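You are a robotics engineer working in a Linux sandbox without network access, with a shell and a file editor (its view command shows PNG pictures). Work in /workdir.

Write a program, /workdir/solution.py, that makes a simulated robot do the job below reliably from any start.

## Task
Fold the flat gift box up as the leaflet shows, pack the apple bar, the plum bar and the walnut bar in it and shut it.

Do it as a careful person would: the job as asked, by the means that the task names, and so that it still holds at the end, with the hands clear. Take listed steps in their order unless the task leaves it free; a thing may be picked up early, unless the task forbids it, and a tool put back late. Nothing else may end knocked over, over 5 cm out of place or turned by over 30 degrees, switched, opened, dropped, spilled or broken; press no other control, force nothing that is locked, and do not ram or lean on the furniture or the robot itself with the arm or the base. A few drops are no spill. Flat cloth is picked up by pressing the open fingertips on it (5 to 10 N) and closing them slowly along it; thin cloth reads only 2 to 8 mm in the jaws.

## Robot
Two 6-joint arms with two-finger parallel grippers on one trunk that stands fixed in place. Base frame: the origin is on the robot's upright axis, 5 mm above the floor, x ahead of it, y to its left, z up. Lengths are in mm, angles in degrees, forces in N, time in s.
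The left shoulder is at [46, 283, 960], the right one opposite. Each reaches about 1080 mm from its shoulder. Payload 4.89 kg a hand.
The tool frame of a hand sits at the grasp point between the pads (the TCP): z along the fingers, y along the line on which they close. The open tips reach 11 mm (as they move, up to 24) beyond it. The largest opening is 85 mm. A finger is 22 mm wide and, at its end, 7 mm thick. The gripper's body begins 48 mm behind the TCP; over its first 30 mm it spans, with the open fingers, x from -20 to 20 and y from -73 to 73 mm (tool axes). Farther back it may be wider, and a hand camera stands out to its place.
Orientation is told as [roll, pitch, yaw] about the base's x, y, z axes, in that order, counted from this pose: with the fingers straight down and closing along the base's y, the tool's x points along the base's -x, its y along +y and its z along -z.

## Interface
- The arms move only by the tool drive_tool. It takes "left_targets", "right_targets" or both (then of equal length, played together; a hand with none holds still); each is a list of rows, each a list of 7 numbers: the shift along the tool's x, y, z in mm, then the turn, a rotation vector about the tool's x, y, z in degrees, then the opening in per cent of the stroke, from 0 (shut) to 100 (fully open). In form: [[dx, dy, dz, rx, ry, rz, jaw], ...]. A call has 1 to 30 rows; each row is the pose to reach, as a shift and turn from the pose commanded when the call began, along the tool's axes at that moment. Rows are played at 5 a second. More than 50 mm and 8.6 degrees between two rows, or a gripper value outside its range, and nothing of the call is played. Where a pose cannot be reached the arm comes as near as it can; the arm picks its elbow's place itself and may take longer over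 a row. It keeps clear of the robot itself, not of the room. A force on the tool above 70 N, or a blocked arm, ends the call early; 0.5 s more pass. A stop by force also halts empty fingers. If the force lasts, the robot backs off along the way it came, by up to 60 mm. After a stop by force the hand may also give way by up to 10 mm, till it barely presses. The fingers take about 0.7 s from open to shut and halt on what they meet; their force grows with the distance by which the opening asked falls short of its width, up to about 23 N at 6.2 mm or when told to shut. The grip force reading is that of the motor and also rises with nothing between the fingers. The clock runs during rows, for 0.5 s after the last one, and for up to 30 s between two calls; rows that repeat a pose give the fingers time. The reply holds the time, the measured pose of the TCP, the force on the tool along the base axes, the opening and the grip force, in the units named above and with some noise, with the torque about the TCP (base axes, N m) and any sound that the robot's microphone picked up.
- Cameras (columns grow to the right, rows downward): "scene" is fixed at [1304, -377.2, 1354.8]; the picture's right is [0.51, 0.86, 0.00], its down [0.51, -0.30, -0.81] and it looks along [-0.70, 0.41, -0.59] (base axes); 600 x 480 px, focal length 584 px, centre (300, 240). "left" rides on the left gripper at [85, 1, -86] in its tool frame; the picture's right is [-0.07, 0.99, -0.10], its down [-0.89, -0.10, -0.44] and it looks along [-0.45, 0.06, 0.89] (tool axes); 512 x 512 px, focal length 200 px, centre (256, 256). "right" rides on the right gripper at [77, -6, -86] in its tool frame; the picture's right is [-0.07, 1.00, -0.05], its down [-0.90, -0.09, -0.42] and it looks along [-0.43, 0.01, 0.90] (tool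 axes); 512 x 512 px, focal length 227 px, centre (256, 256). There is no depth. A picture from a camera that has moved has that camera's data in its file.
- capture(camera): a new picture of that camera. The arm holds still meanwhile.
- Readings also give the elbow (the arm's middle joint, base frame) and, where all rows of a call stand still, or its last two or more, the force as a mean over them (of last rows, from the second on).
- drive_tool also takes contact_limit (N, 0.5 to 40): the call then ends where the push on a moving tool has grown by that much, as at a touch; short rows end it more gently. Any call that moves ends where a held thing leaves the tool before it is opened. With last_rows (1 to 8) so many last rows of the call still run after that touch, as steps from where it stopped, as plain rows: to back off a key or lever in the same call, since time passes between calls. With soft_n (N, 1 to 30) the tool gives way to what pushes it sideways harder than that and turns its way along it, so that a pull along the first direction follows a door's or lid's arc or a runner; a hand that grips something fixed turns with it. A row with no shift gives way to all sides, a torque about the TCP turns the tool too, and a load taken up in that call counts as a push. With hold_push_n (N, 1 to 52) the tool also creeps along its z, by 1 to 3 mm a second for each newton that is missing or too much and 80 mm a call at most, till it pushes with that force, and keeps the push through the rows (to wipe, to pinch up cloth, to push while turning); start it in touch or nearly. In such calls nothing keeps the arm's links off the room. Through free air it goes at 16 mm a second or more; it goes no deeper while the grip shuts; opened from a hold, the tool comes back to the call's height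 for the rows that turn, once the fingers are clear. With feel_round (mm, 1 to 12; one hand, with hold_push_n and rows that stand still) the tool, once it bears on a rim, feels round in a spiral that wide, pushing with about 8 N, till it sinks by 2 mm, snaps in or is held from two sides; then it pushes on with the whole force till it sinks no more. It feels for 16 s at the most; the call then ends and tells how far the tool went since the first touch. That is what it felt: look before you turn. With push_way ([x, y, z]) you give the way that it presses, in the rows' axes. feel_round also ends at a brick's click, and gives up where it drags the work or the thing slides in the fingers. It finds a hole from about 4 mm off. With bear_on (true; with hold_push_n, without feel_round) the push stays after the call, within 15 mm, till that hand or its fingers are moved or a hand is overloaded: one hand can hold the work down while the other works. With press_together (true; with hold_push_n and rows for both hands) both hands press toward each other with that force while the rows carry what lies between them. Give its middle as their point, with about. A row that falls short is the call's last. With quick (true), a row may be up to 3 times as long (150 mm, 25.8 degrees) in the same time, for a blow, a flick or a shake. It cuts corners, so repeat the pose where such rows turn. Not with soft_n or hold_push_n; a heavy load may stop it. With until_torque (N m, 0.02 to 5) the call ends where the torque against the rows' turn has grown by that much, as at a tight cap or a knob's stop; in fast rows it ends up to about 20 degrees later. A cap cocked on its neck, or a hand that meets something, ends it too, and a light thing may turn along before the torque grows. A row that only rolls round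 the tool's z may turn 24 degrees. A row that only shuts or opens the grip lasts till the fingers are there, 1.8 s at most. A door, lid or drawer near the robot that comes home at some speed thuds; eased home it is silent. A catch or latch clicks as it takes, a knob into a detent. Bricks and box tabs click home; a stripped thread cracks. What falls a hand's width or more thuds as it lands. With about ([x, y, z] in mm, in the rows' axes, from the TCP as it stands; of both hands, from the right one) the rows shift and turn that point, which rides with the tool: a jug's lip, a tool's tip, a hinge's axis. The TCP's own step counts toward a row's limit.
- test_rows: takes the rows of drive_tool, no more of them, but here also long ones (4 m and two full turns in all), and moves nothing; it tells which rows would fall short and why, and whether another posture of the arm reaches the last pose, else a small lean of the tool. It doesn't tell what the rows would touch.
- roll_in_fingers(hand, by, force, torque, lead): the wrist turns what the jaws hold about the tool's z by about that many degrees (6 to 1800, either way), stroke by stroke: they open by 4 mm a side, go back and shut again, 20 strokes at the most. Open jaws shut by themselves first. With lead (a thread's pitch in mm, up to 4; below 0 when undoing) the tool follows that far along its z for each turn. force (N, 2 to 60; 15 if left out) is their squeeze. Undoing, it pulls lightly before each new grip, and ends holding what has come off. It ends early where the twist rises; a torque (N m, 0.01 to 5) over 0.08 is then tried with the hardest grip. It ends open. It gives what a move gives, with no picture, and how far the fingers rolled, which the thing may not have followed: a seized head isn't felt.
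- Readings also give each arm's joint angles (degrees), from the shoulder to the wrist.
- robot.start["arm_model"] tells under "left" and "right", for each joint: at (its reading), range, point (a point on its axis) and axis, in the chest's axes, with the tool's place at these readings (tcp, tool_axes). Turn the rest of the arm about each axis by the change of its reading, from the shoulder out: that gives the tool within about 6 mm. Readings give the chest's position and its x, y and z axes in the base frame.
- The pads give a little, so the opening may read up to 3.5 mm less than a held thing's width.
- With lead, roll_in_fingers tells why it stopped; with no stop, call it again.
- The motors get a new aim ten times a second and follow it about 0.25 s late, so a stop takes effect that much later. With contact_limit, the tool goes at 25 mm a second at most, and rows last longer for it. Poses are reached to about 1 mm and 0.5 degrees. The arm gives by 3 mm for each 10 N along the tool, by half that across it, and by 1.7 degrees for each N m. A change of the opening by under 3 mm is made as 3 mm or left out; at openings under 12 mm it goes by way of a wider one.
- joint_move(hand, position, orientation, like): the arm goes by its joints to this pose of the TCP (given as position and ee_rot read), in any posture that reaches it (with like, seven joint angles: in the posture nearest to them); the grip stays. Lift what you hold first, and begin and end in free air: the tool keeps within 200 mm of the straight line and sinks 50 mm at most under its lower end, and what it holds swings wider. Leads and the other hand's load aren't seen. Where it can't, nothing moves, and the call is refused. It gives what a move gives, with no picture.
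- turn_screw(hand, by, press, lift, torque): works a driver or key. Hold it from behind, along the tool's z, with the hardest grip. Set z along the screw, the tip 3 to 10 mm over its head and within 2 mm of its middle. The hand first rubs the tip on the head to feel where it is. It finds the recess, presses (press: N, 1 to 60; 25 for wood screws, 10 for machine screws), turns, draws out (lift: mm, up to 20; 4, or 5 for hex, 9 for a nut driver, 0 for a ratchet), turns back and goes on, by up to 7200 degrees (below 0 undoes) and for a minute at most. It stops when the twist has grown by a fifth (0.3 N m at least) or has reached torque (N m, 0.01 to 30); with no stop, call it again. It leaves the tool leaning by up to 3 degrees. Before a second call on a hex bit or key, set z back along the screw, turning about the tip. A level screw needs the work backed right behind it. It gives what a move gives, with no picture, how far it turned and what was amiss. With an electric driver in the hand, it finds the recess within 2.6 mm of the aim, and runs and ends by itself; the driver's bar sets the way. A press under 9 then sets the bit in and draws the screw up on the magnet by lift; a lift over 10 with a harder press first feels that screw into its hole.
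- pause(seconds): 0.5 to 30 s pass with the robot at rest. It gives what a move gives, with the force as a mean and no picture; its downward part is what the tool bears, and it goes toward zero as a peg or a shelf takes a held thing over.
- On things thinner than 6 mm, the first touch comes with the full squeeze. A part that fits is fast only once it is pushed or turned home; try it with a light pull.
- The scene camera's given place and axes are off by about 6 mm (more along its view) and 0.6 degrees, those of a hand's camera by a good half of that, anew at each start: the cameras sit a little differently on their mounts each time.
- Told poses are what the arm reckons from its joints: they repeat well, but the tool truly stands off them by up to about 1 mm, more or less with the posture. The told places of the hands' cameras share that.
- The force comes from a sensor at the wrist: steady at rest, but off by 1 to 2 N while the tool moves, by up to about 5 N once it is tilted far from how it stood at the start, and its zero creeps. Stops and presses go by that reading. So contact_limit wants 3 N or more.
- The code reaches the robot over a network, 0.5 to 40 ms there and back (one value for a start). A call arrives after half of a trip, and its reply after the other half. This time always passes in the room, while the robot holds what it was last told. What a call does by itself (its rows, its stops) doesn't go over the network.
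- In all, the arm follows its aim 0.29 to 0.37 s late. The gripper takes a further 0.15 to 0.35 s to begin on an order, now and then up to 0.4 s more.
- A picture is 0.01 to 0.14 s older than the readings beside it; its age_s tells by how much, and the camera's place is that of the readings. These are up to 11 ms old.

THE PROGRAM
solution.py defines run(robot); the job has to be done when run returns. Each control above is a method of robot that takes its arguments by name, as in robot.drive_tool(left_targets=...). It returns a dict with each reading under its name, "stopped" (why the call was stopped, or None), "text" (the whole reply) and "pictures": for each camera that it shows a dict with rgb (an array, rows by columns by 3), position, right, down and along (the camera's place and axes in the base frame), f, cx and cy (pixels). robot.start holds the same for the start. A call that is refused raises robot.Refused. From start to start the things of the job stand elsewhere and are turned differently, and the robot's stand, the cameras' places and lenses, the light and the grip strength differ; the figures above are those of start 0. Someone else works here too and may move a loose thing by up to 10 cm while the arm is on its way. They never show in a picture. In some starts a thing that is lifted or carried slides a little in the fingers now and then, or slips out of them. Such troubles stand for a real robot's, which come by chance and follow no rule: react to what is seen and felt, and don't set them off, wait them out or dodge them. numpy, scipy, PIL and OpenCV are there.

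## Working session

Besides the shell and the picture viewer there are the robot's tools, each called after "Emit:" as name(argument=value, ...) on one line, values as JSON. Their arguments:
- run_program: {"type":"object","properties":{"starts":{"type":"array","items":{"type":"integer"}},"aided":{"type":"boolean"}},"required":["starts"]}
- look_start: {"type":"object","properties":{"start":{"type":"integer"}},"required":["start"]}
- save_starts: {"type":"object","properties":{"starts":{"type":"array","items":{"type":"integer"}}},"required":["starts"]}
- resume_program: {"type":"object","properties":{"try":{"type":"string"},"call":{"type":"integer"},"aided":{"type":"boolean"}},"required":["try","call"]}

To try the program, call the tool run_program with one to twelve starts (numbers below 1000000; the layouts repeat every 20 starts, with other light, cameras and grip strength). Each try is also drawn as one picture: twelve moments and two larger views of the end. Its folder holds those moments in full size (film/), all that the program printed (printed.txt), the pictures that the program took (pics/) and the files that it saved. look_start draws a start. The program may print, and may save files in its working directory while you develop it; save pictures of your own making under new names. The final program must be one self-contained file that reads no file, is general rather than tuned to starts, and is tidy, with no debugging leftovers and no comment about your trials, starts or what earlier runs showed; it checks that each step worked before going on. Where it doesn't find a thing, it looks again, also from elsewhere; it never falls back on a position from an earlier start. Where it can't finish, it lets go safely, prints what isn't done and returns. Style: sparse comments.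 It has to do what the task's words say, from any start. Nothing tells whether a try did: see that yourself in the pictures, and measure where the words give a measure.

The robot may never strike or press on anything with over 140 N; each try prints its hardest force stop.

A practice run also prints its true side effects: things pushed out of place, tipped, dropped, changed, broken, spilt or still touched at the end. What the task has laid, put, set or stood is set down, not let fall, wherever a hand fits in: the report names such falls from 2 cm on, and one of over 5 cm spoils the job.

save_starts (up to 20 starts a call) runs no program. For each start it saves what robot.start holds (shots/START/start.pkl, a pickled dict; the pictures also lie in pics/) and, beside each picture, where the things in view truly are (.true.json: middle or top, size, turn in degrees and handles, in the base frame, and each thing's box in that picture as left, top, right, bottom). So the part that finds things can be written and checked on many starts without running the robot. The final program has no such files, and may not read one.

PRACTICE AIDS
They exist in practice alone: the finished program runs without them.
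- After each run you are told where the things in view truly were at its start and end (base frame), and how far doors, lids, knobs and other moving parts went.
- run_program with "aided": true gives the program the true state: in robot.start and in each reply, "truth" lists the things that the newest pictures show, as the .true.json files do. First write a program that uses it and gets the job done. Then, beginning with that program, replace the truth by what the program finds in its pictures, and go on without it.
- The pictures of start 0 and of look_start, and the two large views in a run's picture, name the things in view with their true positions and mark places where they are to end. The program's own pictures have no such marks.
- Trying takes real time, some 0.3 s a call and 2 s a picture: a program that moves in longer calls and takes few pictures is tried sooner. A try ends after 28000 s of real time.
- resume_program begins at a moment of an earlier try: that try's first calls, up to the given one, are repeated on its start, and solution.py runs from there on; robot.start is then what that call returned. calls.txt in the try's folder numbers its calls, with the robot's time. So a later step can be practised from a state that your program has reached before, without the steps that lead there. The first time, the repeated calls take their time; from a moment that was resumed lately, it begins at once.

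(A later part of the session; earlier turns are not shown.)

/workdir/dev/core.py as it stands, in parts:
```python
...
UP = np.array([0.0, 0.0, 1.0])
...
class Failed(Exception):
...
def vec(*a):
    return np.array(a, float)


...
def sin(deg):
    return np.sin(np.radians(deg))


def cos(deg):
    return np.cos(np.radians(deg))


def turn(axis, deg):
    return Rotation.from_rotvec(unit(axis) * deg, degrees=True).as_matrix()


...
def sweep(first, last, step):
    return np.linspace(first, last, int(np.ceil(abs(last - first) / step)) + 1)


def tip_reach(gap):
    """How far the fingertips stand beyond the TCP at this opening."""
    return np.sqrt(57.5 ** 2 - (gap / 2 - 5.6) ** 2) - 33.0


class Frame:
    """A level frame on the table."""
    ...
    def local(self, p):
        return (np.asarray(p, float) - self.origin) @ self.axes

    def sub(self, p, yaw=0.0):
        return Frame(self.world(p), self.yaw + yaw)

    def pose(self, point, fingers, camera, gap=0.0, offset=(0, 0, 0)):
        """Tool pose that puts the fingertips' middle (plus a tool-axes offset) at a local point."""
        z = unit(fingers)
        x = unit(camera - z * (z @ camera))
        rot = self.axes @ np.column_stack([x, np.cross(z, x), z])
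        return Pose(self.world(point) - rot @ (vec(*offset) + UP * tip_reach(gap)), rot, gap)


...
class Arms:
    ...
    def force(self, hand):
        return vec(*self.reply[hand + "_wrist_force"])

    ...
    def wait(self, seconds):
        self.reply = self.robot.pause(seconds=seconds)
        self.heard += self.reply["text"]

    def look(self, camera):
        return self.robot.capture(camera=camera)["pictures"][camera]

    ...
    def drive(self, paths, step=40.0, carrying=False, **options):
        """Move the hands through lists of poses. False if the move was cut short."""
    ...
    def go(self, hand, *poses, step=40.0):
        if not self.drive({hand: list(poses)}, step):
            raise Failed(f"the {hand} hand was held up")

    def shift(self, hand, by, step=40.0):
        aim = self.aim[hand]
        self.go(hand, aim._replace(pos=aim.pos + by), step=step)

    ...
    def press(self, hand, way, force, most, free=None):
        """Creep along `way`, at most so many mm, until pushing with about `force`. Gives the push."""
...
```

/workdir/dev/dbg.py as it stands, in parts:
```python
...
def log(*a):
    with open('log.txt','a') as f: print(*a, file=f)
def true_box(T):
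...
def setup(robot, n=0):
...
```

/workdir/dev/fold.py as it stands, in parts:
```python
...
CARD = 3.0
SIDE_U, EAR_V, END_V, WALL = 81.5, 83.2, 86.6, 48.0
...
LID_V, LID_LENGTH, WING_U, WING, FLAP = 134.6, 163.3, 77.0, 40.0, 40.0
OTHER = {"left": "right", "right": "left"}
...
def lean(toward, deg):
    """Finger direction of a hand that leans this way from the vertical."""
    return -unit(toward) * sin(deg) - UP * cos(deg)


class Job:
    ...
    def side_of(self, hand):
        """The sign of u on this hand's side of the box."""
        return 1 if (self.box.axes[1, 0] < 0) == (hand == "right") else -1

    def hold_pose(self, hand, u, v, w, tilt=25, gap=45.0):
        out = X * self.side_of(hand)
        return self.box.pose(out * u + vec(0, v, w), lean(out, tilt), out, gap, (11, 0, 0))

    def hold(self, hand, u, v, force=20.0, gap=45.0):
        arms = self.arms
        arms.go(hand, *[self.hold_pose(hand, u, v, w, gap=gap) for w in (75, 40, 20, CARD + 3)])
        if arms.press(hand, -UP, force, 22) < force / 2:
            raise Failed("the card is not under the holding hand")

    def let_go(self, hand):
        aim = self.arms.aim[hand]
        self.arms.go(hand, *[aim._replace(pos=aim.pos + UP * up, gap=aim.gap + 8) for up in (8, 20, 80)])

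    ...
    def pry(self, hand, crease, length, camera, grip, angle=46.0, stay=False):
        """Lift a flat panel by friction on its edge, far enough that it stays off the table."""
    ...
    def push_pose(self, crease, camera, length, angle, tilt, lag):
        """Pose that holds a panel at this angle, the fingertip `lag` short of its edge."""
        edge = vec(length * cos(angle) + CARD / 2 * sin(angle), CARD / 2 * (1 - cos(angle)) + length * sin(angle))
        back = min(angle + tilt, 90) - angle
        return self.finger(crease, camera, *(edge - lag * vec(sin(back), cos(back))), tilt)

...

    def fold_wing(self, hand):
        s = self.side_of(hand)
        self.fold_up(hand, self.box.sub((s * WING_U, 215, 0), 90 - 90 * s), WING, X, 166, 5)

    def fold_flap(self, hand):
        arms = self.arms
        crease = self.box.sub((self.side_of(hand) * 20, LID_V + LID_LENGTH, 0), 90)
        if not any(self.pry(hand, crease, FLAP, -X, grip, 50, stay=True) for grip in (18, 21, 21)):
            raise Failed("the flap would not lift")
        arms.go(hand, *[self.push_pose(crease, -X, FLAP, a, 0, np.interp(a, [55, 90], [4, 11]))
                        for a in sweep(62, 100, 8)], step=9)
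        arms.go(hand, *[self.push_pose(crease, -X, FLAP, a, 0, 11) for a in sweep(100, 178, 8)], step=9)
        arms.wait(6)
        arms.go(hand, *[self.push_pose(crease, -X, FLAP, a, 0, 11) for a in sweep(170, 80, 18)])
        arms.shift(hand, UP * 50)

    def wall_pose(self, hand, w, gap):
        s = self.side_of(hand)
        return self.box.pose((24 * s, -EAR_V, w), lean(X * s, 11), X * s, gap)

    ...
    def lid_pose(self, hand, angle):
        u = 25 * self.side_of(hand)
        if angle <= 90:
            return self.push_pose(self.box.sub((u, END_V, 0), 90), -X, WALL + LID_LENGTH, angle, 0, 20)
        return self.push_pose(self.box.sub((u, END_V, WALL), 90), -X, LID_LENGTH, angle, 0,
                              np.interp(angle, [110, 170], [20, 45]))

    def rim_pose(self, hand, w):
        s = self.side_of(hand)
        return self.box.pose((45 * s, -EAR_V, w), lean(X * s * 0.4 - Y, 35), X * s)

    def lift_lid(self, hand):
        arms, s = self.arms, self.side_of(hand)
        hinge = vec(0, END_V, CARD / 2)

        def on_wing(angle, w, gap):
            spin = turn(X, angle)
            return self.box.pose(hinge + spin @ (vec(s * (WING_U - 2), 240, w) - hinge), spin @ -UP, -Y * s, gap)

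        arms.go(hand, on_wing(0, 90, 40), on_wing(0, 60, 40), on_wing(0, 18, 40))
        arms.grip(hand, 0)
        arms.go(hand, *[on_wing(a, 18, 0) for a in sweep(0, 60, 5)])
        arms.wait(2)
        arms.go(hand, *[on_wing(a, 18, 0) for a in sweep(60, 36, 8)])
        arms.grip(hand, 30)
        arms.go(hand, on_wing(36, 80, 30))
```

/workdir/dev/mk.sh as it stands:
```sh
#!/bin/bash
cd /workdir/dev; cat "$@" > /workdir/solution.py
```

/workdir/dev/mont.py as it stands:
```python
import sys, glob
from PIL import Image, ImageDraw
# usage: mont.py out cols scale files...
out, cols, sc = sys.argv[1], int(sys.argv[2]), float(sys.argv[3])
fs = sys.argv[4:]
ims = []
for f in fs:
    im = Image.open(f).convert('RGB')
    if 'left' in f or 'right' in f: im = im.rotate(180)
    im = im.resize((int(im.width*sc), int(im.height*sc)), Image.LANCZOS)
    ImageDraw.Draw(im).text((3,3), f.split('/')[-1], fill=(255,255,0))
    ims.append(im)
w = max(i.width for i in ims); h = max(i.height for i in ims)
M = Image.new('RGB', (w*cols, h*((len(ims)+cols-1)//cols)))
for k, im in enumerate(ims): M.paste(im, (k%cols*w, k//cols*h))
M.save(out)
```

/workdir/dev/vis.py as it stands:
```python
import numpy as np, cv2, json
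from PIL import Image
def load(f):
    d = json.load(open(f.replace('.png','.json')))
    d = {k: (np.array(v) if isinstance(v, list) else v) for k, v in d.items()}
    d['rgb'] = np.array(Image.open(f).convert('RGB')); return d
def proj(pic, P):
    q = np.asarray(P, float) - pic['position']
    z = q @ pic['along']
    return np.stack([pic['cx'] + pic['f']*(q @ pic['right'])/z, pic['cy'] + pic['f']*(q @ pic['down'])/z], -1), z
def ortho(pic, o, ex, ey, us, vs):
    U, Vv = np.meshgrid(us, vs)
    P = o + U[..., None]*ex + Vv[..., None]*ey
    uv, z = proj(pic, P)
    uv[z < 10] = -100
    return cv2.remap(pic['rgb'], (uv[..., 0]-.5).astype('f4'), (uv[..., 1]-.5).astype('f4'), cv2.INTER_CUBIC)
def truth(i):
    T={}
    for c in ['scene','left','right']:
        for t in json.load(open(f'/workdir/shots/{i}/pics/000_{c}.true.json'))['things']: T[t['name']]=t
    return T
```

View /workdir/runs/023_start0/film.png

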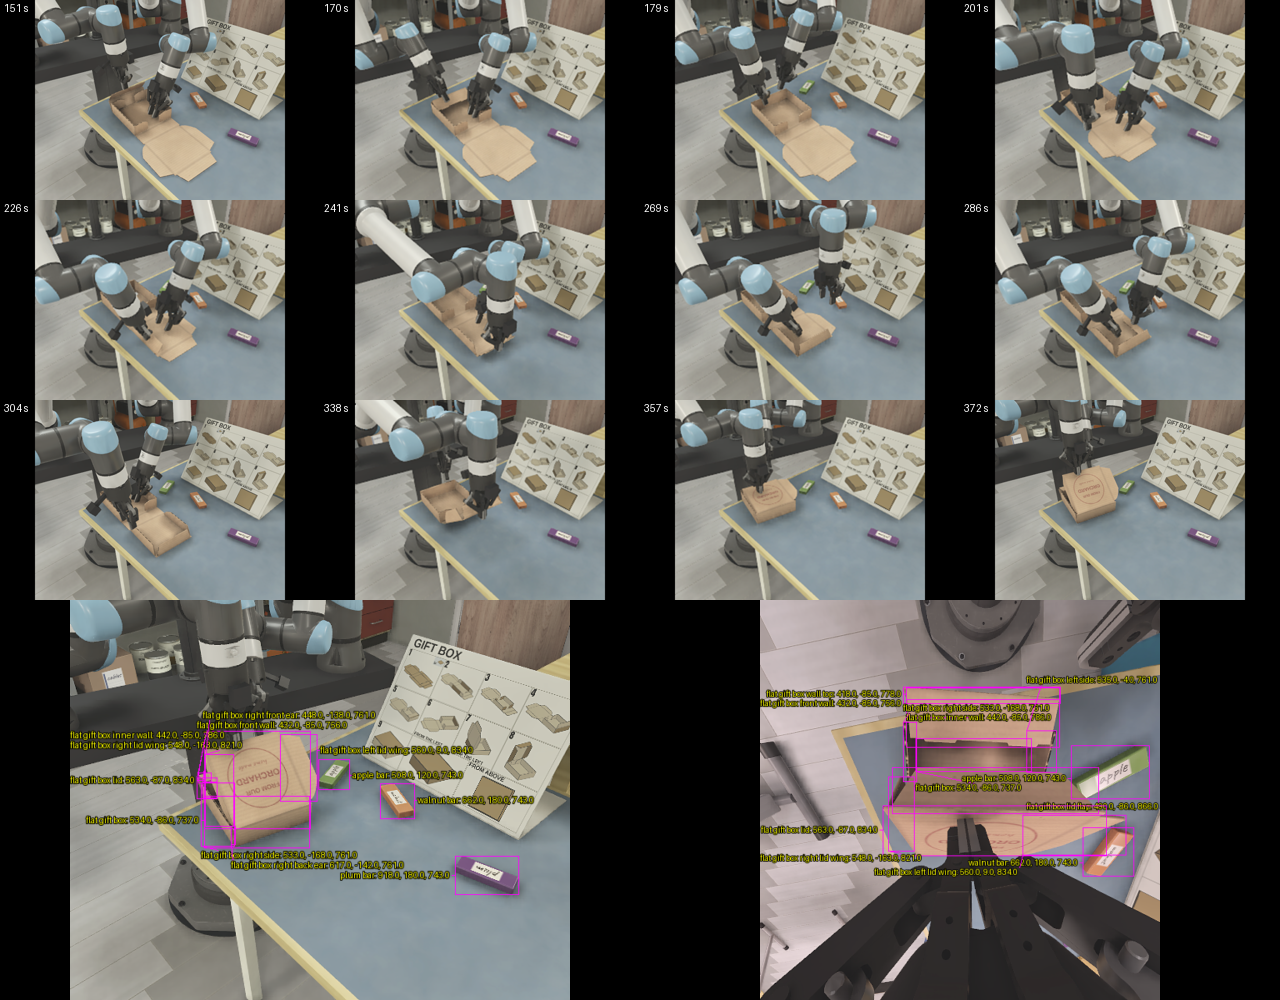

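```bash
cd /workdir && python3 - <<'E'
import sys; sys.path.insert(0,'dev')
from vis import *
for i in (0,3,9):
  T=truth(i)
  for n,t in T.items():
    if 'wing' in n or 'back ear' in n or n.endswith('lid') or n=='flat gift box': print(i,{k:v for k,v in t.items() if k!='box'})
E
ls runs/023_start0/pics runs/023_start0/film;  rm -f /tmp/m.png; python3 dev/mont.py /tmp/m.png 2 1.5 $(ls runs/023_start0/pics/*right.png | tail -2)
```

```text
0 {'name': 'flat gift box', 'centre': [617.0, -68.0, 737.0], 'size': [163.0, 173.0, 3.0], 'yaw': -83.0, 'tilt': 0, 'foot_top_z': [735.0, 738.0]}
0 {'name': 'flat gift box right back ear', 'centre': [738.0, -160.0, 737.0], 'handles': [[758.0, -154.0, 737.0]], 'moves': 'turns', 'axis': [0.11, -0.99, 0.0], 'pivot': [712.0, -164.0, 737.0], 'now': 0.0, 'shut_open': [90.0, 0.0]}
0 {'name': 'flat gift box right lid wing', 'centre': [846.0, -138.0, 737.0], 'handles': [[858.0, -150.0, 737.0]], 'moves': 'turns', 'axis': [-0.99, -0.11, 0.0], 'pivot': [841.0, -120.0, 737.0], 'now': 0.0, 'shut_open': [90.0, 0.0]}
3 {'name': 'flat gift box', 'centre': [510.0, -74.0, 742.0], 'size': [163.0, 173.0, 3.0], 'yaw': -153.0, 'tilt': 0, 'foot_top_z': [741.0, 744.0]}
3 {'name': 'flat gift box right back ear', 'centre': [466.0, -220.0, 742.0], 'handles': [[479.0, -237.0, 742.0]], 'moves': 'turns', 'axis': [-0.89, -0.45, 0.0], 'pivot': [453.0, -197.0, 742.0], 'now': 0.0, 'shut_open': [90.0, 0.0]}
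3 {'name': 'flat gift box lid', 'centre': [608.0, -267.0, 742.0], 'moves': 'turns', 'axis': [-0.89, -0.45, 0.0], 'pivot': [571.0, -194.0, 742.0], 'now': 0.0, 'shut_open': [90.0, 0.0]}
3 {'name': 'flat gift box right lid wing', 'centre': [524.0, -313.0, 742.0], 'handles': [[517.0, -329.0, 742.0]], 'moves': 'turns', 'axis': [-0.45, 0.89, 0.0], 'pivot': [540.0, -302.0, 742.0], 'now': 0.0, 'shut_open': [90.0, 0.0]}
3 {'name': 'flat gift box left back ear', 'centre': [654.0, -125.0, 742.0], 'handles': [[655.0, -148.0, 742.0]], 'moves': 'turns', 'axis': [-0.89, -0.45, 0.0], 'pivot': [643.0, -101.0, 742.0], 'now': 0.0, 'shut_open': [90.0, 0.0]}
3 {'name': 'flat gift box left lid wing', 'centre': [695.0, -227.0, 742.0], 'handles': [[712.0, -231.0, 742.0]], 'moves': 'turns', 'axis': [0.45, -0.89, 0.0], 'pivot': [677.0, -233.0, 742.0], 'now': 0.0, 'shut_open': [90.0, 0.0]}
9 {'name': 'flat gift box', 'centre': [658.0, -171.0, 743.0], 'size': [163.0, 173.0, 3.0], 'yaw': -89.0, 'tilt': 0, 'foot_top_z': [742.0, 745.0]}
9 {'name': 'flat gift box right back ear', 'centre': [771.0, -274.0, 743.0], 'handles': [[791.0, -269.0, 743.0]], 'moves': 'turns', 'axis': [0.02, -1.0, 0.0], 'pivot': [744.0, -275.0, 743.0], 'now': 0.0, 'shut_open': [90.0, 0.0]}
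9 {'name': 'flat gift box right lid wing', 'centre': [880.0, -261.0, 743.0], 'handles': [[891.0, -274.0, 743.0]], 'moves': 'turns', 'axis': [-1.0, -0.02, 0.0], 'pivot': [876.0, -243.0, 743.0], 'now': 0.0, 'shut_open': [90.0, 0.0]}
9 {'name': 'flat gift box lid', 'centre': [874.0, -166.0, 743.0], 'moves': 'turns', 'axis': [0.02, -1.0, 0.0], 'pivot': [793.0, -168.0, 743.0], 'now': 0.0, 'shut_open': [90.0, 0.0]}
runs/023_start0/film:
00_151s.png
01_170s.png
02_179s.png
03_201s.png
04_226s.png
05_241s.png
06_269s.png
07_286s.png
08_304s.png
09_338s.png
10_357s.png
11_372s.png

runs/023_start0/pics:
175_scene.json
175_scene.png
201_right.json
201_right.png
213_right.json
213_right.png
214_scene.json
214_scene.png
```

View /tmp/m.png

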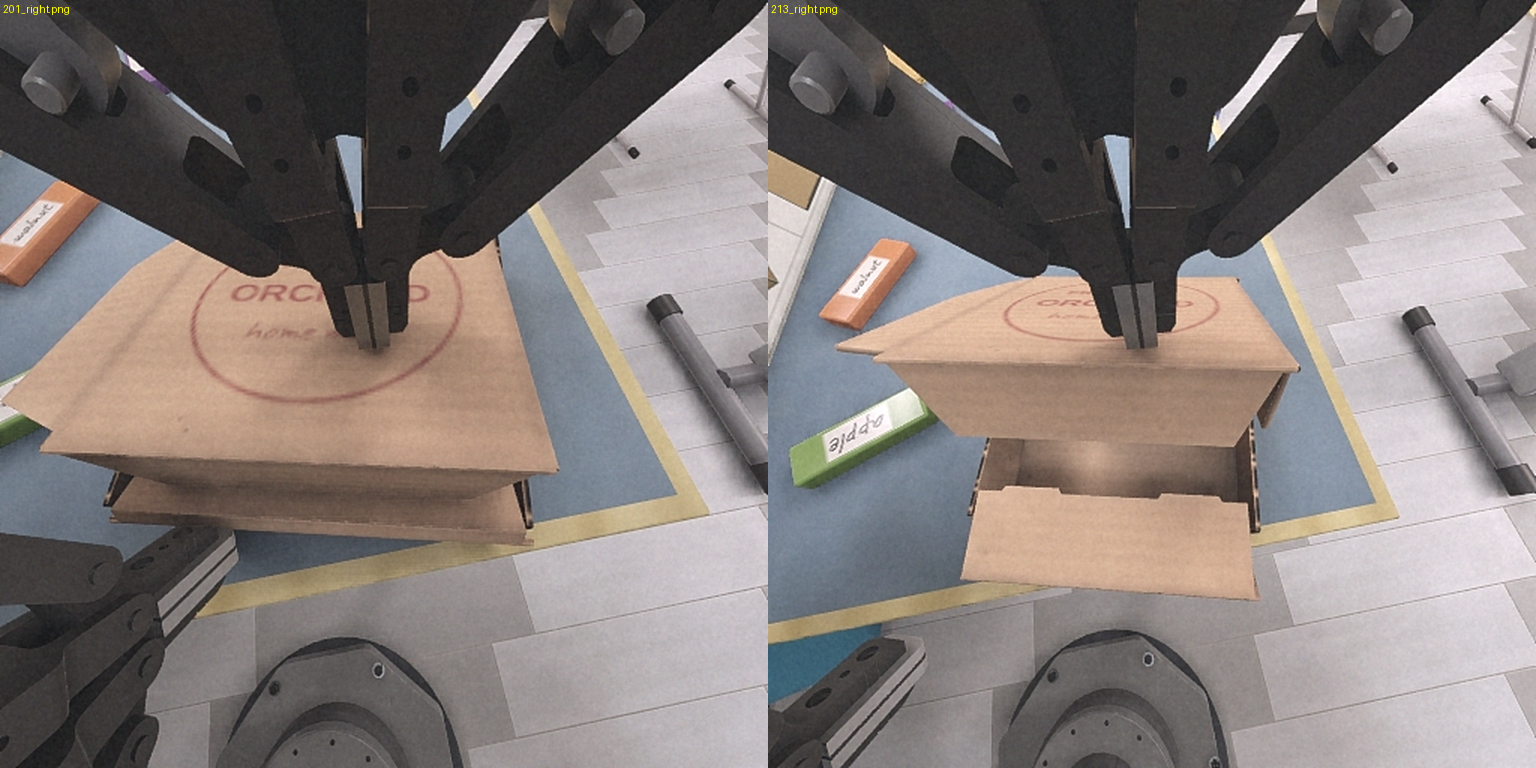

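```bash
cd /workdir && cat > dev/t3.py <<'E'
def run(robot):
    spy, job, arms = setup(robot, 138)
    try:
        job.lift_lid('right')
        job.let_go('left')
        arms.go('left', job.rim_pose('left', 90), job.rim_pose('left', 58))
        arms.press('left', -UP, 15, 12)
        p = job.lid_pose('right', 12)
        p0 = p._replace(pos=p.pos+job.box.axes[:,1]*10)
        arms.go('right', p0._replace(pos=p0.pos+UP*160), p0, p)
        for a, b in ((12, 50), (50, 90), (90, 110), (110, 125), (125, 135), (135, 145), (145, 155), (155, 162), (162, 166)):
            arms.go('right', *[job.lid_pose('right', x) for x in sweep(a, b, 5)])
            if b in (110, 135, 162): arms.look('left')
            if np.linalg.norm(arms.force('right')) > 15: raise Failed('jam')
        arms.look('right')
        arms.shift('left', UP*8)
        arms.shift('left', UP*30 - job.box.axes[:,1]*40 - job.box.axes[:,0]*40)
        for a, b in ((166, 169), (169, 173), (173, 177), (177, 179)):
            arms.go('right', *[job.lid_pose('right', x) for x in sweep(a, b, 2)])
        arms.press('right', -UP, 12, 8)
        arms.wait(5)
        arms.shift('right', UP*100)
        arms.wait(5)
    except Failed as e: log('FAILED', e)
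    arms.look('right'); arms.look('scene')
E
cd dev && ./mk.sh core.py fold.py dbg.py t3.py
```

```text
(no output)
```

Emit:
resume_program(try="023_start0", call=138, aided=true)

```text
start 0: the program ran to its end; ended at 367 s after 38 calls; force stops 0; side effects: orchard box lid is still touched; picture: runs/024_start0/film.png
truly, at the start (base frame, mm): flat gift box middle [617.0, -68.0, 737.0], turned -83.0 degrees; apple bar middle [508.0, 120.0, 743.0], turned 124.0 degrees; flat gift box inside top [618.0, -68.0, 738.0], turned -83.0 degrees; plum bar middle [918.0, 180.0, 743.0], turned -153.0 degrees; walnut bar middle [662.0, 180.0, 743.0], turned -14.0 degrees; flat gift box right side middle [629.0, -173.0, 737.0], turned to 0.0 degrees (shut 90.0, open 0.0); flat gift box right front ear middle [517.0, -186.0, 737.0], turned to -0.0 degrees (shut 90.0, open 0.0); leaflet middle [653.0, 361.0, 868.0], turned 11.0 degrees; flat gift box right back ear middle [738.0, -160.0, 737.0], turned to 0.0 degrees (shut 90.0, open 0.0); flat gift box front wall middle [507.0, -81.0, 737.0], turned to -0.0 degrees (shut 90.0, open 0.0); flat gift box wall top middle [480.0, -84.0, 737.0], turned to -0.0 degrees (shut 90.0, open 0.0); flat gift box inner wall middle [453.0, -87.0, 737.0], turned to 0.0 degrees (shut 90.0, open 0.0); flat gift box back wall middle [727.0, -55.0, 737.0], turned to -0.0 degrees (shut 90.0, open 0.0); flat gift box right lid wing middle [846.0, -138.0, 737.0], turned to 0.0 degrees (shut 90.0, open 0.0); flat gift box left side middle [605.0, 37.0, 737.0], turned to 0.0 degrees (shut 90.0, open 0.0); flat gift box left front ear middle [493.0, 24.0, 737.0], turned to -0.0 degrees (shut 90.0, open 0.0)
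truly, at the end (base frame, mm): flat gift box middle [533.0, -81.0, 737.0], turned -84.0 degrees; apple bar middle [508.0, 120.0, 743.0], turned 124.0 degrees; flat gift box inside top [535.0, -81.0, 738.0], turned -84.0 degrees; plum bar middle [918.0, 180.0, 743.0], turned -153.0 degrees; walnut bar middle [662.0, 180.0, 743.0], turned -14.0 degrees; flat gift box lid flap middle [488.0, -86.0, 864.0], turned to 101.7 degrees (shut 90.0, open 0.0); flat gift box lid middle [561.0, -78.0, 833.0], turned to 61.6 degrees (shut 90.0, open 0.0); flat gift box right lid wing middle [556.0, -156.0, 820.0], turned to 90.5 degrees (shut 90.0, open 0.0); flat gift box wall top middle [450.0, -91.0, 786.0], turned to 77.7 degrees (shut 90.0, open 0.0); flat gift box front wall middle [447.0, -91.0, 761.0], turned to 89.5 degrees (shut 90.0, open 0.0); flat gift box inner wall middle [454.0, -90.0, 763.0], turned to 101.2 degrees (shut 90.0, open 0.0); flat gift box left lid wing middle [539.0, -4.0, 820.0], turned to 93.8 degrees (shut 90.0, open 0.0); flat gift box right side middle [542.0, -163.0, 761.0], turned to 89.5 degrees (shut 90.0, open 0.0); flat gift box left side middle [524.0, 0.0, 761.0], turned to 89.6 degrees (shut 90.0, open 0.0); flat gift box right back ear middle [622.0, -127.0, 761.0], turned to 89.2 degrees (shut 90.0, open 0.0); flat gift box back wall middle [623.0, -71.0, 761.0], turned to 81.7 degrees (shut 90.0, open 0.0)
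truly, parts that move: flat gift box right side turns from 90 (shut) to 0 (open) degrees: 0 at the start, 0 to 89.5 on the way, 89.5 at the end; flat gift box right front ear turns from 90 (shut) to 0 (open) degrees: -0 at the start, -0 to -0 on the way, -0 at the end; flat gift box right back ear turns from 90 (shut) to 0 (open) degrees: 0 at the start, 0 to 92 on the way, 89.2 at the end; flat gift box front wall turns from 90 (shut) to 0 (open) degrees: -0 at the start, -0 to 90.5 on the way, 89.5 at the end; flat gift box wall top turns from 90 (shut) to 0 (open) degrees: -0 at the start, -0 to 77.8 on the way, 77.7 at the end; flat gift box inner wall turns from 90 (shut) to 0 (open) degrees: 0 at the start, 0 to 101.2 on the way, 101.2 at the end; flat gift box back wall turns from 90 (shut) to 0 (open) degrees: -0 at the start, -0.1 to 90.6 on the way, 81.7 at the end; flat gift box right lid wing turns from 90 (shut) to 0 (open) degrees: 0 at the start, 0 to 92.9 on the way, 90.5 at the end
```

```bash
cd /workdir && dev/lg 1
```

```text
11:12:46
runs/024_start0
139 lift_lid 308s r(74,239,17) F(-0,0,0) g39 | B(-0,0,2,0d) RW=93 LS=90 LBE=93 FLAP=102 RS=89 RBE=92 LW=94
140 lift_lid 309s r(76,240,16) F(3,1,0) g3 | RW=91
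141 lift_lid 312s r(76,149,142) F(1,1,-2) g3 | LID=4 BW=58
142 lift_lid 315s l(-28,-1,6) F(-5,-2,31) g21 r(76,149,142) F(1,1,-2) g3 |
143 lift_lid 317s r(76,200,105) F(2,-0,0) g3 | BW=34
144 lift_lid 318s r(74,200,105) F(-0,-1,-0) g30 | LID=-1 BW=19
145 lift_lid 320s r(75,164,154) F(-0,-0,-0) g30 |
147 run 325s l(-47,-85,56) F(-0,-0,-0) |
148 run 326s l(-47,-85,53) F(-1,-0,5) |
149 run 327s l(-47,-85,52) F(-2,-1,12) |
150 run 330s r(25,304,23) F(0,0,0) |
151 run 332s r(25,234,140) F(0,0,-0) | LID=6 BW=45
152 run 336s r(24,99,192) F(-0,1,-0) | LID=10 BW=83
153 run 338s r(25,50,184) F(0,1,0) | LID=19 BW=91
154 run cap left | WT=78 FW=90
155 run 339s r(25,20,162) F(0,0,0) | LID=34
156 run 340s r(25,4,144) F(-0,1,0) | LID=44
157 run cap left |
158 run 342s r(25,-7,124) F(-0,0,1) | LID=54
159 run 343s r(26,-15,103) F(-0,0,0) | LID=64
160 run 344s r(25,-17,88) F(0,-0,1) | LID=71
161 run cap left |
162 run 346s r(25,-18,80) F(0,0,1) | LID=75
163 run cap right | IW=101
164 run 346s l(-48,-85,54) F(-0,-0,-0) | FW=90
165 run 348s l(-87,-125,85) F(-0,-0,-0) |
166 run 349s r(25,-18,73) F(0,-0,1) | LID=78
167 run 350s r(25,-20,65) F(0,0,0) | LID=82
168 run 352s r(25,-20,56) F(0,-0,0) | LID=86
169 run 353s r(25,-20,52) F(-0,-0,1) | LID=88
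170 run 354s r(25,-20,48) F(0,0,1) | LID=91
171 run 355s r(25,-20,46) F(0,-0,4) | LID=92
172 run 360s l(-87,-125,85) F(0,0,-0) r(25,-19,46) F(0,-0,4) |
173 run 362s r(26,-20,144) F(0,0,-0) | LID=62 RBE=89 BW=82
174 run 367s l(-87,-125,85) F(-0,0,-1) r(25,-20,144) F(0,0,-0) |
175 run cap right |
176 run cap scene |
```

```bash
cd /workdir && python3 - <<'E'
s=open('dev/fold.py').read()
s=s.replace("sweep(100, 178, 8)","sweep(100, 128, 8)").replace("sweep(170, 80, 18)","sweep(120, 60, 18)")
open('dev/fold.py','w').write(s)
E
cat > dev/t3.py <<'E'
def run(robot):
    spy, job, arms = setup(robot, 104)
    try:
        arms.shift('right', UP*30)
        job.fold_flap('right')
        arms.go('right', job.hold_pose('right',135,215,110,10))
        job.let_go('left')
        arms.go('left', job.hold_pose('left',135,215,90,0))
        job.hold('right', 25, 200, 36)
        job.fold_wing('left')
        job.let_go('right')
        arms.go('right', job.hold_pose('right',135,215,110,10))
        arms.go('left', job.hold_pose('left',100,100,110))
        job.hold('left', 35, 0, 25, 20.)
        arms.look('scene')
        job.box = true_box(spy.truth)
        job.lift_lid('right')
        job.let_go('left')
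        arms.go('left', job.rim_pose('left', 90), job.rim_pose('left', 58))
        arms.press('left', -UP, 15, 12)
        p = job.lid_pose('right', 12)
        p0 = p._replace(pos=p.pos+job.box.axes[:,1]*10)
        arms.go('right', p0._replace(pos=p0.pos+UP*160), p0, p)
        for a, b in ((12, 90), (90, 145), (145, 155), (155, 160), (160, 165), (165, 171)):
            arms.go('right', *[job.lid_pose('right', x) for x in sweep(a, b, 5)])
            if np.linalg.norm(arms.force('right')) > 15: raise Failed('jam')
        arms.look('right')
        arms.shift('left', UP*8)
        arms.shift('left', UP*30 - job.box.axes[:,1]*40 - job.box.axes[:,0]*40)
        for a, b in ((171, 175), (175, 180.5)):
            arms.go('right', *[job.lid_pose('right', x) for x in sweep(a, b, 2)])
        arms.wait(5)
        arms.shift('right', UP*130)
        arms.wait(20)
    except Failed as e: log('FAILED', e)
    arms.look('right'); arms.look('scene')
E
cd dev && ./mk.sh core.py fold.py dbg.py t3.py
```

```text
(no output)
```

Emit:
resume_program(try="022_start0", call=104, aided=true)

```text
start 0: the program ran to its end; ended at 375 s after 63 calls; force stops 0; side effects: orchard box flap is still touched; picture: runs/025_start0/film.png
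truly, at the start (base frame, mm): flat gift box middle [617.0, -68.0, 737.0], turned -83.0 degrees; apple bar middle [508.0, 120.0, 743.0], turned 124.0 degrees; flat gift box inside top [618.0, -68.0, 738.0], turned -83.0 degrees; plum bar middle [918.0, 180.0, 743.0], turned -153.0 degrees; walnut bar middle [662.0, 180.0, 743.0], turned -14.0 degrees; flat gift box right side middle [629.0, -173.0, 737.0], turned to 0.0 degrees (shut 90.0, open 0.0); flat gift box right front ear middle [517.0, -186.0, 737.0], turned to -0.0 degrees (shut 90.0, open 0.0); leaflet middle [653.0, 361.0, 868.0], turned 11.0 degrees; flat gift box right back ear middle [738.0, -160.0, 737.0], turned to 0.0 degrees (shut 90.0, open 0.0); flat gift box front wall middle [507.0, -81.0, 737.0], turned to -0.0 degrees (shut 90.0, open 0.0); flat gift box wall top middle [480.0, -84.0, 737.0], turned to -0.0 degrees (shut 90.0, open 0.0); flat gift box inner wall middle [453.0, -87.0, 737.0], turned to 0.0 degrees (shut 90.0, open 0.0); flat gift box back wall middle [727.0, -55.0, 737.0], turned to -0.0 degrees (shut 90.0, open 0.0); flat gift box right lid wing middle [846.0, -138.0, 737.0], turned to 0.0 degrees (shut 90.0, open 0.0); flat gift box left side middle [605.0, 37.0, 737.0], turned to 0.0 degrees (shut 90.0, open 0.0); flat gift box left front ear middle [493.0, 24.0, 737.0], turned to -0.0 degrees (shut 90.0, open 0.0)
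truly, at the end (base frame, mm): flat gift box middle [549.0, -91.0, 737.0], turned -98.0 degrees; apple bar middle [508.0, 120.0, 743.0], turned 124.0 degrees; flat gift box inside top [551.0, -91.0, 738.0], turned -98.0 degrees; plum bar middle [918.0, 180.0, 743.0], turned -153.0 degrees; walnut bar middle [662.0, 180.0, 743.0], turned -14.0 degrees; flat gift box lid flap middle [516.0, -86.0, 908.0], turned to 21.4 degrees (shut 90.0, open 0.0); flat gift box wall top middle [466.0, -79.0, 786.0], turned to 77.7 degrees (shut 90.0, open 0.0); flat gift box lid middle [590.0, -97.0, 842.0], turned to 58.5 degrees (shut 90.0, open 0.0); flat gift box front wall middle [463.0, -79.0, 761.0], turned to 89.5 degrees (shut 90.0, open 0.0); flat gift box right lid wing middle [564.0, -171.0, 831.0], turned to 90.5 degrees (shut 90.0, open 0.0); flat gift box inner wall middle [470.0, -80.0, 763.0], turned to 101.2 degrees (shut 90.0, open 0.0); flat gift box left lid wing middle [585.0, -19.0, 831.0], turned to 93.7 degrees (shut 90.0, open 0.0); flat gift box right side middle [538.0, -172.0, 761.0], turned to 89.1 degrees (shut 90.0, open 0.0); flat gift box left side middle [560.0, -10.0, 761.0], turned to 89.5 degrees (shut 90.0, open 0.0); flat gift box right back ear middle [625.0, -157.0, 761.0], turned to 88.5 degrees (shut 90.0, open 0.0); flat gift box back wall middle [641.0, -104.0, 760.0], turned to 75.7 degrees (shut 90.0, open 0.0)
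truly, parts that move: flat gift box right side turns from 90 (shut) to 0 (open) degrees: 0 at the start, 0 to 89.2 on the way, 89.1 at the end; flat gift box right front ear turns from 90 (shut) to 0 (open) degrees: -0 at the start, -0 to -0 on the way, -0 at the end; flat gift box right back ear turns from 90 (shut) to 0 (open) degrees: 0 at the start, 0 to 92 on the way, 88.5 at the end; flat gift box front wall turns from 90 (shut) to 0 (open) degrees: -0 at the start, -0 to 89.6 on the way, 89.5 at the end; flat gift box wall top turns from 90 (shut) to 0 (open) degrees: -0 at the start, -0 to 77.8 on the way, 77.7 at the end; flat gift box inner wall turns from 90 (shut) to 0 (open) degrees: 0 at the start, 0 to 101.2 on the way, 101.2 at the end; flat gift box back wall turns from 90 (shut) to 0 (open) degrees: -0 at the start, -0.1 to 90.6 on the way, 75.7 at the end; flat gift box right lid wing turns from 90 (shut) to 0 (open) degrees: 0 at the start, 0 to 92.9 on the way, 90.5 at the end
```

```bash
cd /workdir && dev/lg 1 | grep -v 'pry\|fold_up\|edge'
```

```text
11:17:42
runs/025_start0
105 run 230s r(92,214,97) F(0,-0,0) | B(0,0,2,-0d) RW=93 LBE=93 RBE=92 LS=90 RS=89 IW=101 WT=78
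111 fold_flap 244s r(19,306,29) F(0,3,-1) | FLAP=96
112 fold_flap 246s r(19,292,25) F(0,3,1) | FLAP=124
113 fold_flap 252s l(-17,199,6) F(-5,-4,36) g48 r(19,292,25) F(0,3,1) |
114 fold_flap 254s r(19,329,24) F(-0,-0,0) | FLAP=72
115 fold_flap 255s r(19,330,74) F(0,-0,-0) |
116 run 258s r(123,214,111) F(0,-0,0) g45 |
118 run 262s l(-125,211,85) F(-0,0,-0) g46 |
134 run 297s r(124,215,112) F(-0,-0,0) g45 |
135 run 299s l(-91,96,108) F(-0,0,-0) g46 |
139 run cap scene |
140 lift_lid 307s r(74,239,18) F(0,-0,-0) g42 | B(0,0,2,-0d)
141 lift_lid 308s r(75,239,16) F(1,1,0) g3 | RW=90
142 lift_lid 312s r(75,148,142) F(1,0,-3) g3 | LID=2 BW=59
143 lift_lid 314s l(-27,-2,7) F(-4,-2,32) g21 r(75,148,142) F(1,0,-3) g3 |
144 lift_lid 316s r(74,200,105) F(0,-0,0) g3 | LID=3 BW=34
145 lift_lid 317s r(74,200,106) F(-0,-0,-0) g30 | LID=-1 BW=19
146 lift_lid 319s r(74,165,155) F(-0,-0,-0) g30 |
148 run 324s l(-46,-85,53) F(-0,-0,4) |
149 run 325s l(-46,-85,53) F(-2,-1,14) |
150 run 326s l(-46,-86,52) F(-2,-2,18) |
151 run 328s r(25,305,23) F(-0,0,0) | FLAP=75
152 run 332s r(24,100,192) F(-0,0,-0) | FLAP=73 LID=10 BW=83
153 run 336s r(24,-6,124) F(-0,0,1) | LID=54 BW=91
154 run 337s r(25,-14,103) F(0,0,0) | LID=64
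155 run 338s r(25,-14,96) F(2,3,7) | LID=70 FLAP=69 BW=89
156 run 339s r(25,-15,82) F(2,3,4) | B(5,8,2,-7d) LID=76 FLAP=56 RBE=90 LBE=90
157 run 340s r(26,-16,71) F(3,3,6) | B(3,14,15,-11d,tilt9) LID=88 FLAP=32 BW=87
158 run cap right | FW=90
159 run 341s l(-47,-86,51) F(-2,-3,-2) | B(4,19,18,-13d,tilt11) LID=89 FLAP=14
160 run 344s l(-85,-126,83) F(-0,0,-0) | B(13,15,2,-14d) LID=85 FLAP=38
161 run 346s r(25,-19,60) F(0,0,0) | LID=88 BW=88
162 run 347s r(25,-19,54) F(1,-1,9) | LID=91 FLAP=2
163 run 353s l(-85,-126,83) F(-0,0,-0) r(25,-19,53) F(0,-0,8) | FLAP=-4
164 run 354s r(24,-20,179) F(-0,0,0) | FLAP=19 LID=58 RBE=88 BW=76 LBE=89
165 run 375s l(-85,-126,83) F(-0,0,-0) r(24,-20,179) F(-0,0,0) | FLAP=21
166 run cap right |
167 run cap scene |
```

```bash
cd /workdir && python3 - <<'E'
s=open('dev/fold.py').read()
a=s.index("    def fold_wing"); b=s.index("    def wall_pose")
s=s[:a]+'''    def fold_rim(self, hand, crease, camera, angle, dwell):
        """Fold a wing or the flap of the lid."""
        arms = self.arms
        if not any(self.pry(hand, crease, WING, camera, grip, 50, stay=True) for grip in (18, 21, 21)):
            raise Failed("a panel of the lid would not lift")
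        arc = [self.push_pose(crease, camera, WING, a, 0, np.interp(a, [55, 90], [4, 11])) for a in sweep(62, angle, 8)]
        arms.go(hand, *arc, step=9)
        arms.wait(dwell)
        arms.go(hand, *[self.push_pose(crease, camera, WING, a, 0, 11) for a in sweep(angle, angle / 2, 18)])
        arms.shift(hand, UP * 50)

    def fold_wing(self, hand):
        s = self.side_of(hand)
        self.fold_rim(hand, self.box.sub((s * WING_U, 235, 0), 90 - 90 * s), X, 108, 2)

    def fold_flap(self, hand):
        self.fold_rim(hand, self.box.sub((self.side_of(hand) * 20, LID_V + LID_LENGTH, 0), 90), -X, 170, 6)

'''+s[b:]
s+='''
    def tuck_pose(self, hand, angle, u, back=90.0, spread=1.0):
        """One finger on the lid, the other beside its wing at this distance from the middle."""
        s, gap, skew = self.side_of(hand), 44 * spread, 30 * spread
        along, normal = vec(0, cos(angle), sin(angle)), vec(0, sin(angle), -cos(angle))
        across = X * s * cos(skew) - normal * sin(skew)
        hinge = vec(s * u, END_V + WALL * cos(back), CARD / 2 + WALL * sin(back))
        corner = hinge + along * 132 + normal * (CARD / 2 - gap * sin(skew))
        return self.box.pose(corner, across * across[2] - UP, np.cross(across, UP) * s, gap, (11, -s * gap / 2, 0))

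    def raise_lid(self, hand, first, last):
        arms, other = self.arms, OTHER[hand]
        arms.go(other, self.rim_pose(other, 90), self.rim_pose(other, 58))
        arms.press(other, -UP, 15, 12)
        p = self.lid_pose(hand, first)
        behind = p._replace(pos=p.pos + self.box.axes[:, 1] * 10)
        arms.go(hand, behind._replace(pos=vec(*behind.pos[:2], self.box.origin[2] + 260)), behind)
        arms.go(hand, *[self.lid_pose(hand, a) for a in sweep(first, last, 5)])

    def pack(self, hand, bar, size, rear):
        arms, (length, width, height) = self.arms, size
        s = self.side_of(hand)
        camera = X if bar.axes[:, 0] @ vec(-0.5, 1, 0) > 0 else -X
        arms.go(hand, *[bar.pose((0, 0, w), -UP, camera, width + 24) for w in (120, 40, 6)])
        free = arms.force(hand)
        arms.go(hand, *[bar.pose((0, 0, 5), -UP, camera, width)._replace(gap=width - 7)] * 4)
        arms.shift(hand, UP * 110)
        arms.wait(1)
        log('weight', free - arms.force(hand))
        arms.look(hand)
        spot = vec(0, rear - width / 2, CARD + 5)
        arms.go(hand, *[self.box.pose(spot + UP * w, -UP, X * s, width)._replace(gap=width - 7) for w in (110, 30, 10, 0.5)])
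        arms.grip(hand, width + 6)
        arms.shift(hand, UP * 110)

    def nudge(self, hand, start, end):
        s = self.side_of(hand)
        self.arms.go(hand, *[self.box.pose((0, v + 13, w), -UP, X * s) for v, w in
                             ((start, 100), (start, 40), (start, 8), (end, 8), (end + 5, 8), (end + 5, 110))], step=20)
'''
open('dev/fold.py','w').write(s)
E
cat > dev/t4.py <<'E'
def shut(spy, job, arms):
    arms.go('right', job.tuck_pose('right', 100, 30, spread=0), *[job.tuck_pose('right', 100+22*t, 30+72*t, spread=t) for t in (.25,.5,.75,1)])
    arms.look('left')
    arms.shift('left', UP*8)
    p = job.tuck_pose('left', 122, 102)
    out = -job.box.axes[:,0]
    arms.shift('left', UP*40+out*110)
    q = job.tuck_pose('left', 112, 102)
    arms.go('left', q._replace(pos=q.pos+out*90+UP*10), q, p)
    arms.look('scene')
    def both(path, step=20): 
        if not arms.drive({h: [job.tuck_pose(h, *x) for x in path] for h in ('left','right')}, step): raise Failed('stop')
    both([(122, u) for u in (96, 90, 85, 80, 76, 73)])
    arms.look('scene')
    for a, b, c, d in ((122,135,90,88),(135,150,88,80),(150,161,80,66),(161,165,66,64),(165,168.5,64,64)):
        both([(a+(b-a)*t, 73, c+(d-c)*t) for t in (.25,.5,.75,1)])
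        if np.abs(arms.force('right')[2]) > 12: raise Failed('jam')
    arms.look('scene')
    both([(168.5, 80, 64), (168.5, 90, 64)])
    both([(172, 90, 66), (176, 90, 70), (180, 90, 75)])
    arms.drive({h: [arms.aim[h]._replace(pos=arms.aim[h].pos+UP*30+out*k*20), arms.aim[h]._replace(pos=arms.aim[h].pos+UP*60+out*k*100)] for h,k in (('left',1),('right',-1))})
    arms.wait(15)
E
cat > dev/t3.py <<'E'
def run(robot):
    spy, job, arms = setup(robot, 92)
    try:
        job.fold_wing('right')
        job.fold_flap('right')
        arms.go('right', job.hold_pose('right',135,215,110,10))
        job.let_go('left')
        arms.go('left', job.hold_pose('left',135,235,90,0))
        job.hold('right', 25, 225, 36)
        job.fold_wing('left')
        job.let_go('right')
        arms.go('right', job.hold_pose('right',135,215,110,10))
        arms.go('left', job.hold_pose('left',100,100,110))
        job.hold('left', 35, 0, 25, 20.)
        arms.look('scene')
        job.box = true_box(spy.truth)
        job.lift_lid('right')
        arms.shift('right', UP*80)
        job.let_go('left')
        job.raise_lid('right', 12, 95)
        arms.wait(2)
        arms.go('right', *[job.lid_pose('right', a) for a in sweep(95, 35, 8)])
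        arms.shift('left', UP*80)
        for (x,y,yaw), size, rear in zip(((508,120,124),(918,180,-153),(662,180,-14)), SIZES, (-12, 44, 69)):
            job.pack('left', Frame((x,y,job.box.origin[2]), yaw), size, rear)
            if rear == 44: job.nudge('left', 52, 69-SIZES[2][1]-18)
        arms.look('scene')
        job.box = true_box(spy.truth)
        arms.go('left', job.rim_pose('left', 90), job.rim_pose('left', 58))
        arms.press('left', -UP, 15, 12)
        arms.go('right', *[job.lid_pose('right', a) for a in sweep(35, 95, 5)])
        shut(spy, job, arms)
    except Failed as e: log('FAILED', e)
    arms.look('right'); arms.look('scene')
E
python3 - <<'E'
import sys; sys.path.insert(0,'dev')
from vis import *
T=truth(0)
S=[T[n+' bar']['size'] for n in ('apple','plum','walnut')]
print(S, [T[n+' bar']['yaw'] for n in ('apple','plum','walnut')])
open('dev/t3.py','a').write(f'SIZES={S}\n')
s=open('dev/fold.py').read()
a=s.index("    def lift_lid"); b=s.index("    def tuck_pose")
s=s[:a]+'''    def lift_lid(self, hand):
        """Break the back wall's crease, lifting the lid by its flap."""
        arms, hinge = self.arms, vec(0, END_V, CARD / 2)

        def on_flap(angle, w, gap):
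            spin = turn(X, angle)
            grip = vec(self.side_of(hand) * 35, LID_V + LID_LENGTH - 0.12 * w, w)
            return self.box.pose(hinge + spin @ (grip - hinge), spin @ lean(-Y, 7), X * self.side_of(hand), gap)

        arms.go(hand, on_flap(0, 90, 40), on_flap(0, 60, 40), on_flap(0, 18, 40))
        arms.go(hand, *[on_flap(0, 18, 0)] * 4)
        arms.go(hand, *[on_flap(a, 18, 0) for a in sweep(0, 55, 5)])
        arms.wait(3)
        arms.go(hand, *[on_flap(a, 18, 0) for a in sweep(55, 24, 8)])
        arms.grip(hand, 30)
        arms.go(hand, on_flap(24, 80, 30))

'''+s[b:]
open('dev/fold.py','w').write(s)
E
cd dev && ./mk.sh core.py fold.py dbg.py t4.py t3.py && cd .. && python3 - <<'E'
exec(open('solution.py').read())
j=Job.__new__(Job); j.box=Frame((0,0,0),-90)
for h in ('right','left'):
  for a in (100,122,168):
    p=j.tuck_pose(h,a,73)
    print(h,a,[j.box.local(p.pos+p.rot@vec(11,y,tip_reach(p.gap))).round(1) for y in (-22,22)], (p.rot.T@j.box.axes).round(2)[[0,2]].tolist())
print(j.lid_pose('right',95).pos, j.tuck_pose('right',100,30,spread=0).pos)
E
```

```text
[[102.0, 35.0, 16.0], [102.0, 35.0, 16.0], [102.0, 35.0, 16.0]] [124.0, -153.0, -14.0]
right 100 [array([ 73. ,  43.5, 175.9]), array([ 34.9,  65.2, 179.8])] [[-0.49, -0.87, 0.0], [-0.08, 0.04, -1.0]]
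right 122 [array([ 73. ,  -0.7, 150.6]), array([ 34.9,  17.9, 162.2])] [[-0.44, -0.9, 0.0], [-0.24, 0.12, -0.96]]
right 168 [array([ 73. , -46.8,  56.9]), array([ 34.9, -42.2,  78.4])] [[-0.12, -0.99, -0.0], [-0.49, 0.06, -0.87]]
left 100 [array([-34.9,  65.2, 179.8]), array([-73. ,  43.5, 175.9])] [[0.49, -0.87, 0.0], [0.08, 0.04, -1.0]]
left 122 [array([-34.9,  17.9, 162.2]), array([-73. ,  -0.7, 150.6])] [[0.44, -0.9, 0.0], [0.24, 0.12, -0.96]]
left 168 [array([-34.9, -42.2,  78.4]), array([-73. , -46.8,  56.9])] [[0.12, -0.99, -0.0], [0.49, 0.06, -0.87]]
[ 86.60487411 -25.         216.61208848] [ 76.15565218 -30.         203.98175029]
```

Emit:
resume_program(try="022_start0", call=92, aided=true)

```text
start 0: the program ran to its end; ended at 425 s after 106 calls; force stops 0; side effects: none; picture: runs/026_start0/film.png
truly, at the start (base frame, mm): flat gift box middle [617.0, -68.0, 737.0], turned -83.0 degrees; apple bar middle [508.0, 120.0, 743.0], turned 124.0 degrees; flat gift box inside top [618.0, -68.0, 738.0], turned -83.0 degrees; plum bar middle [918.0, 180.0, 743.0], turned -153.0 degrees; walnut bar middle [662.0, 180.0, 743.0], turned -14.0 degrees; flat gift box right side middle [629.0, -173.0, 737.0], turned to 0.0 degrees (shut 90.0, open 0.0); flat gift box right front ear middle [517.0, -186.0, 737.0], turned to -0.0 degrees (shut 90.0, open 0.0); leaflet middle [653.0, 361.0, 868.0], turned 11.0 degrees; flat gift box right back ear middle [738.0, -160.0, 737.0], turned to 0.0 degrees (shut 90.0, open 0.0); flat gift box front wall middle [507.0, -81.0, 737.0], turned to -0.0 degrees (shut 90.0, open 0.0); flat gift box wall top middle [480.0, -84.0, 737.0], turned to -0.0 degrees (shut 90.0, open 0.0); flat gift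 box inner wall middle [453.0, -87.0, 737.0], turned to 0.0 degrees (shut 90.0, open 0.0); flat gift box back wall middle [727.0, -55.0, 737.0], turned to -0.0 degrees (shut 90.0, open 0.0); flat gift box right lid wing middle [846.0, -138.0, 737.0], turned to 0.0 degrees (shut 90.0, open 0.0); flat gift box left side middle [605.0, 37.0, 737.0], turned to 0.0 degrees (shut 90.0, open 0.0); flat gift box left front ear middle [493.0, 24.0, 737.0], turned to -0.0 degrees (shut 90.0, open 0.0)
truly, at the end (base frame, mm): flat gift box middle [521.0, 35.0, 737.0], turned -124.0 degrees; apple bar middle [484.0, 37.0, 746.0], turned 58.0 degrees; flat gift box inside top [523.0, 34.0, 738.0], turned -124.0 degrees; plum bar middle [505.0, -99.0, 743.0], turned -51.0 degrees; walnut bar middle [582.0, -76.0, 751.0], turned -84.0 degrees; flat gift box left side middle [567.0, 103.0, 761.0], turned to 89.5 degrees (shut 90.0, open 0.0); flat gift box right side middle [477.0, -32.0, 761.0], turned to 91.6 degrees (shut 90.0, open 0.0); flat gift box left front ear middle [481.0, 125.0, 761.0], turned to 89.6 degrees (shut 90.0, open 0.0); flat gift box right front ear middle [423.0, 38.0, 760.0], turned to 89.6 degrees (shut 90.0, open 0.0); leaflet middle [650.0, 373.0, 868.0], turned 9.0 degrees; flat gift box right back ear middle [552.0, -53.0, 760.0], turned to 110.1 degrees (shut 90.0, open 0.0); flat gift box left back ear middle [620.0, 35.0, 761.0], turned to 93.1 degrees (shut 90.0, open 0.0); flat gift box wall top middle [452.0, 81.0, 786.0], turned to 77.7 degrees (shut 90.0, open 0.0); flat gift box inner wall middle [455.0, 79.0, 763.0], turned to 101.3 degrees (shut 90.0, open 0.0); flat gift box front wall middle [449.0, 83.0, 761.0], turned to 89.6 degrees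 (shut 90.0, open 0.0); flat gift box back wall middle [614.0, -27.0, 737.0], turned to 0.3 degrees (shut 90.0, open 0.0)
truly, parts that move: flat gift box right side turns from 90 (shut) to 0 (open) degrees: 0 at the start, 0 to 91.6 on the way, 91.6 at the end; flat gift box right front ear turns from 90 (shut) to 0 (open) degrees: -0 at the start, -0 to 90.1 on the way, 89.6 at the end; flat gift box right back ear turns from 90 (shut) to 0 (open) degrees: 0 at the start, 0 to 114.5 on the way, 110.1 at the end; flat gift box front wall turns from 90 (shut) to 0 (open) degrees: -0 at the start, -0 to 90.6 on the way, 89.6 at the end; flat gift box wall top turns from 90 (shut) to 0 (open) degrees: -0 at the start, -0 to 79.7 on the way, 77.7 at the end; flat gift box inner wall turns from 90 (shut) to 0 (open) degrees: 0 at the start, 0 to 125.6 on the way, 101.3 at the end; flat gift box back wall turns from 90 (shut) to 0 (open) degrees: -0 at the start, -0.1 to 46.7 on the way, 0.3 at the end; flat gift box right lid wing turns from 90 (shut) to 0 (open) degrees: 0 at the start, 0 to 102.3 on the way, 26.6 at the end
```

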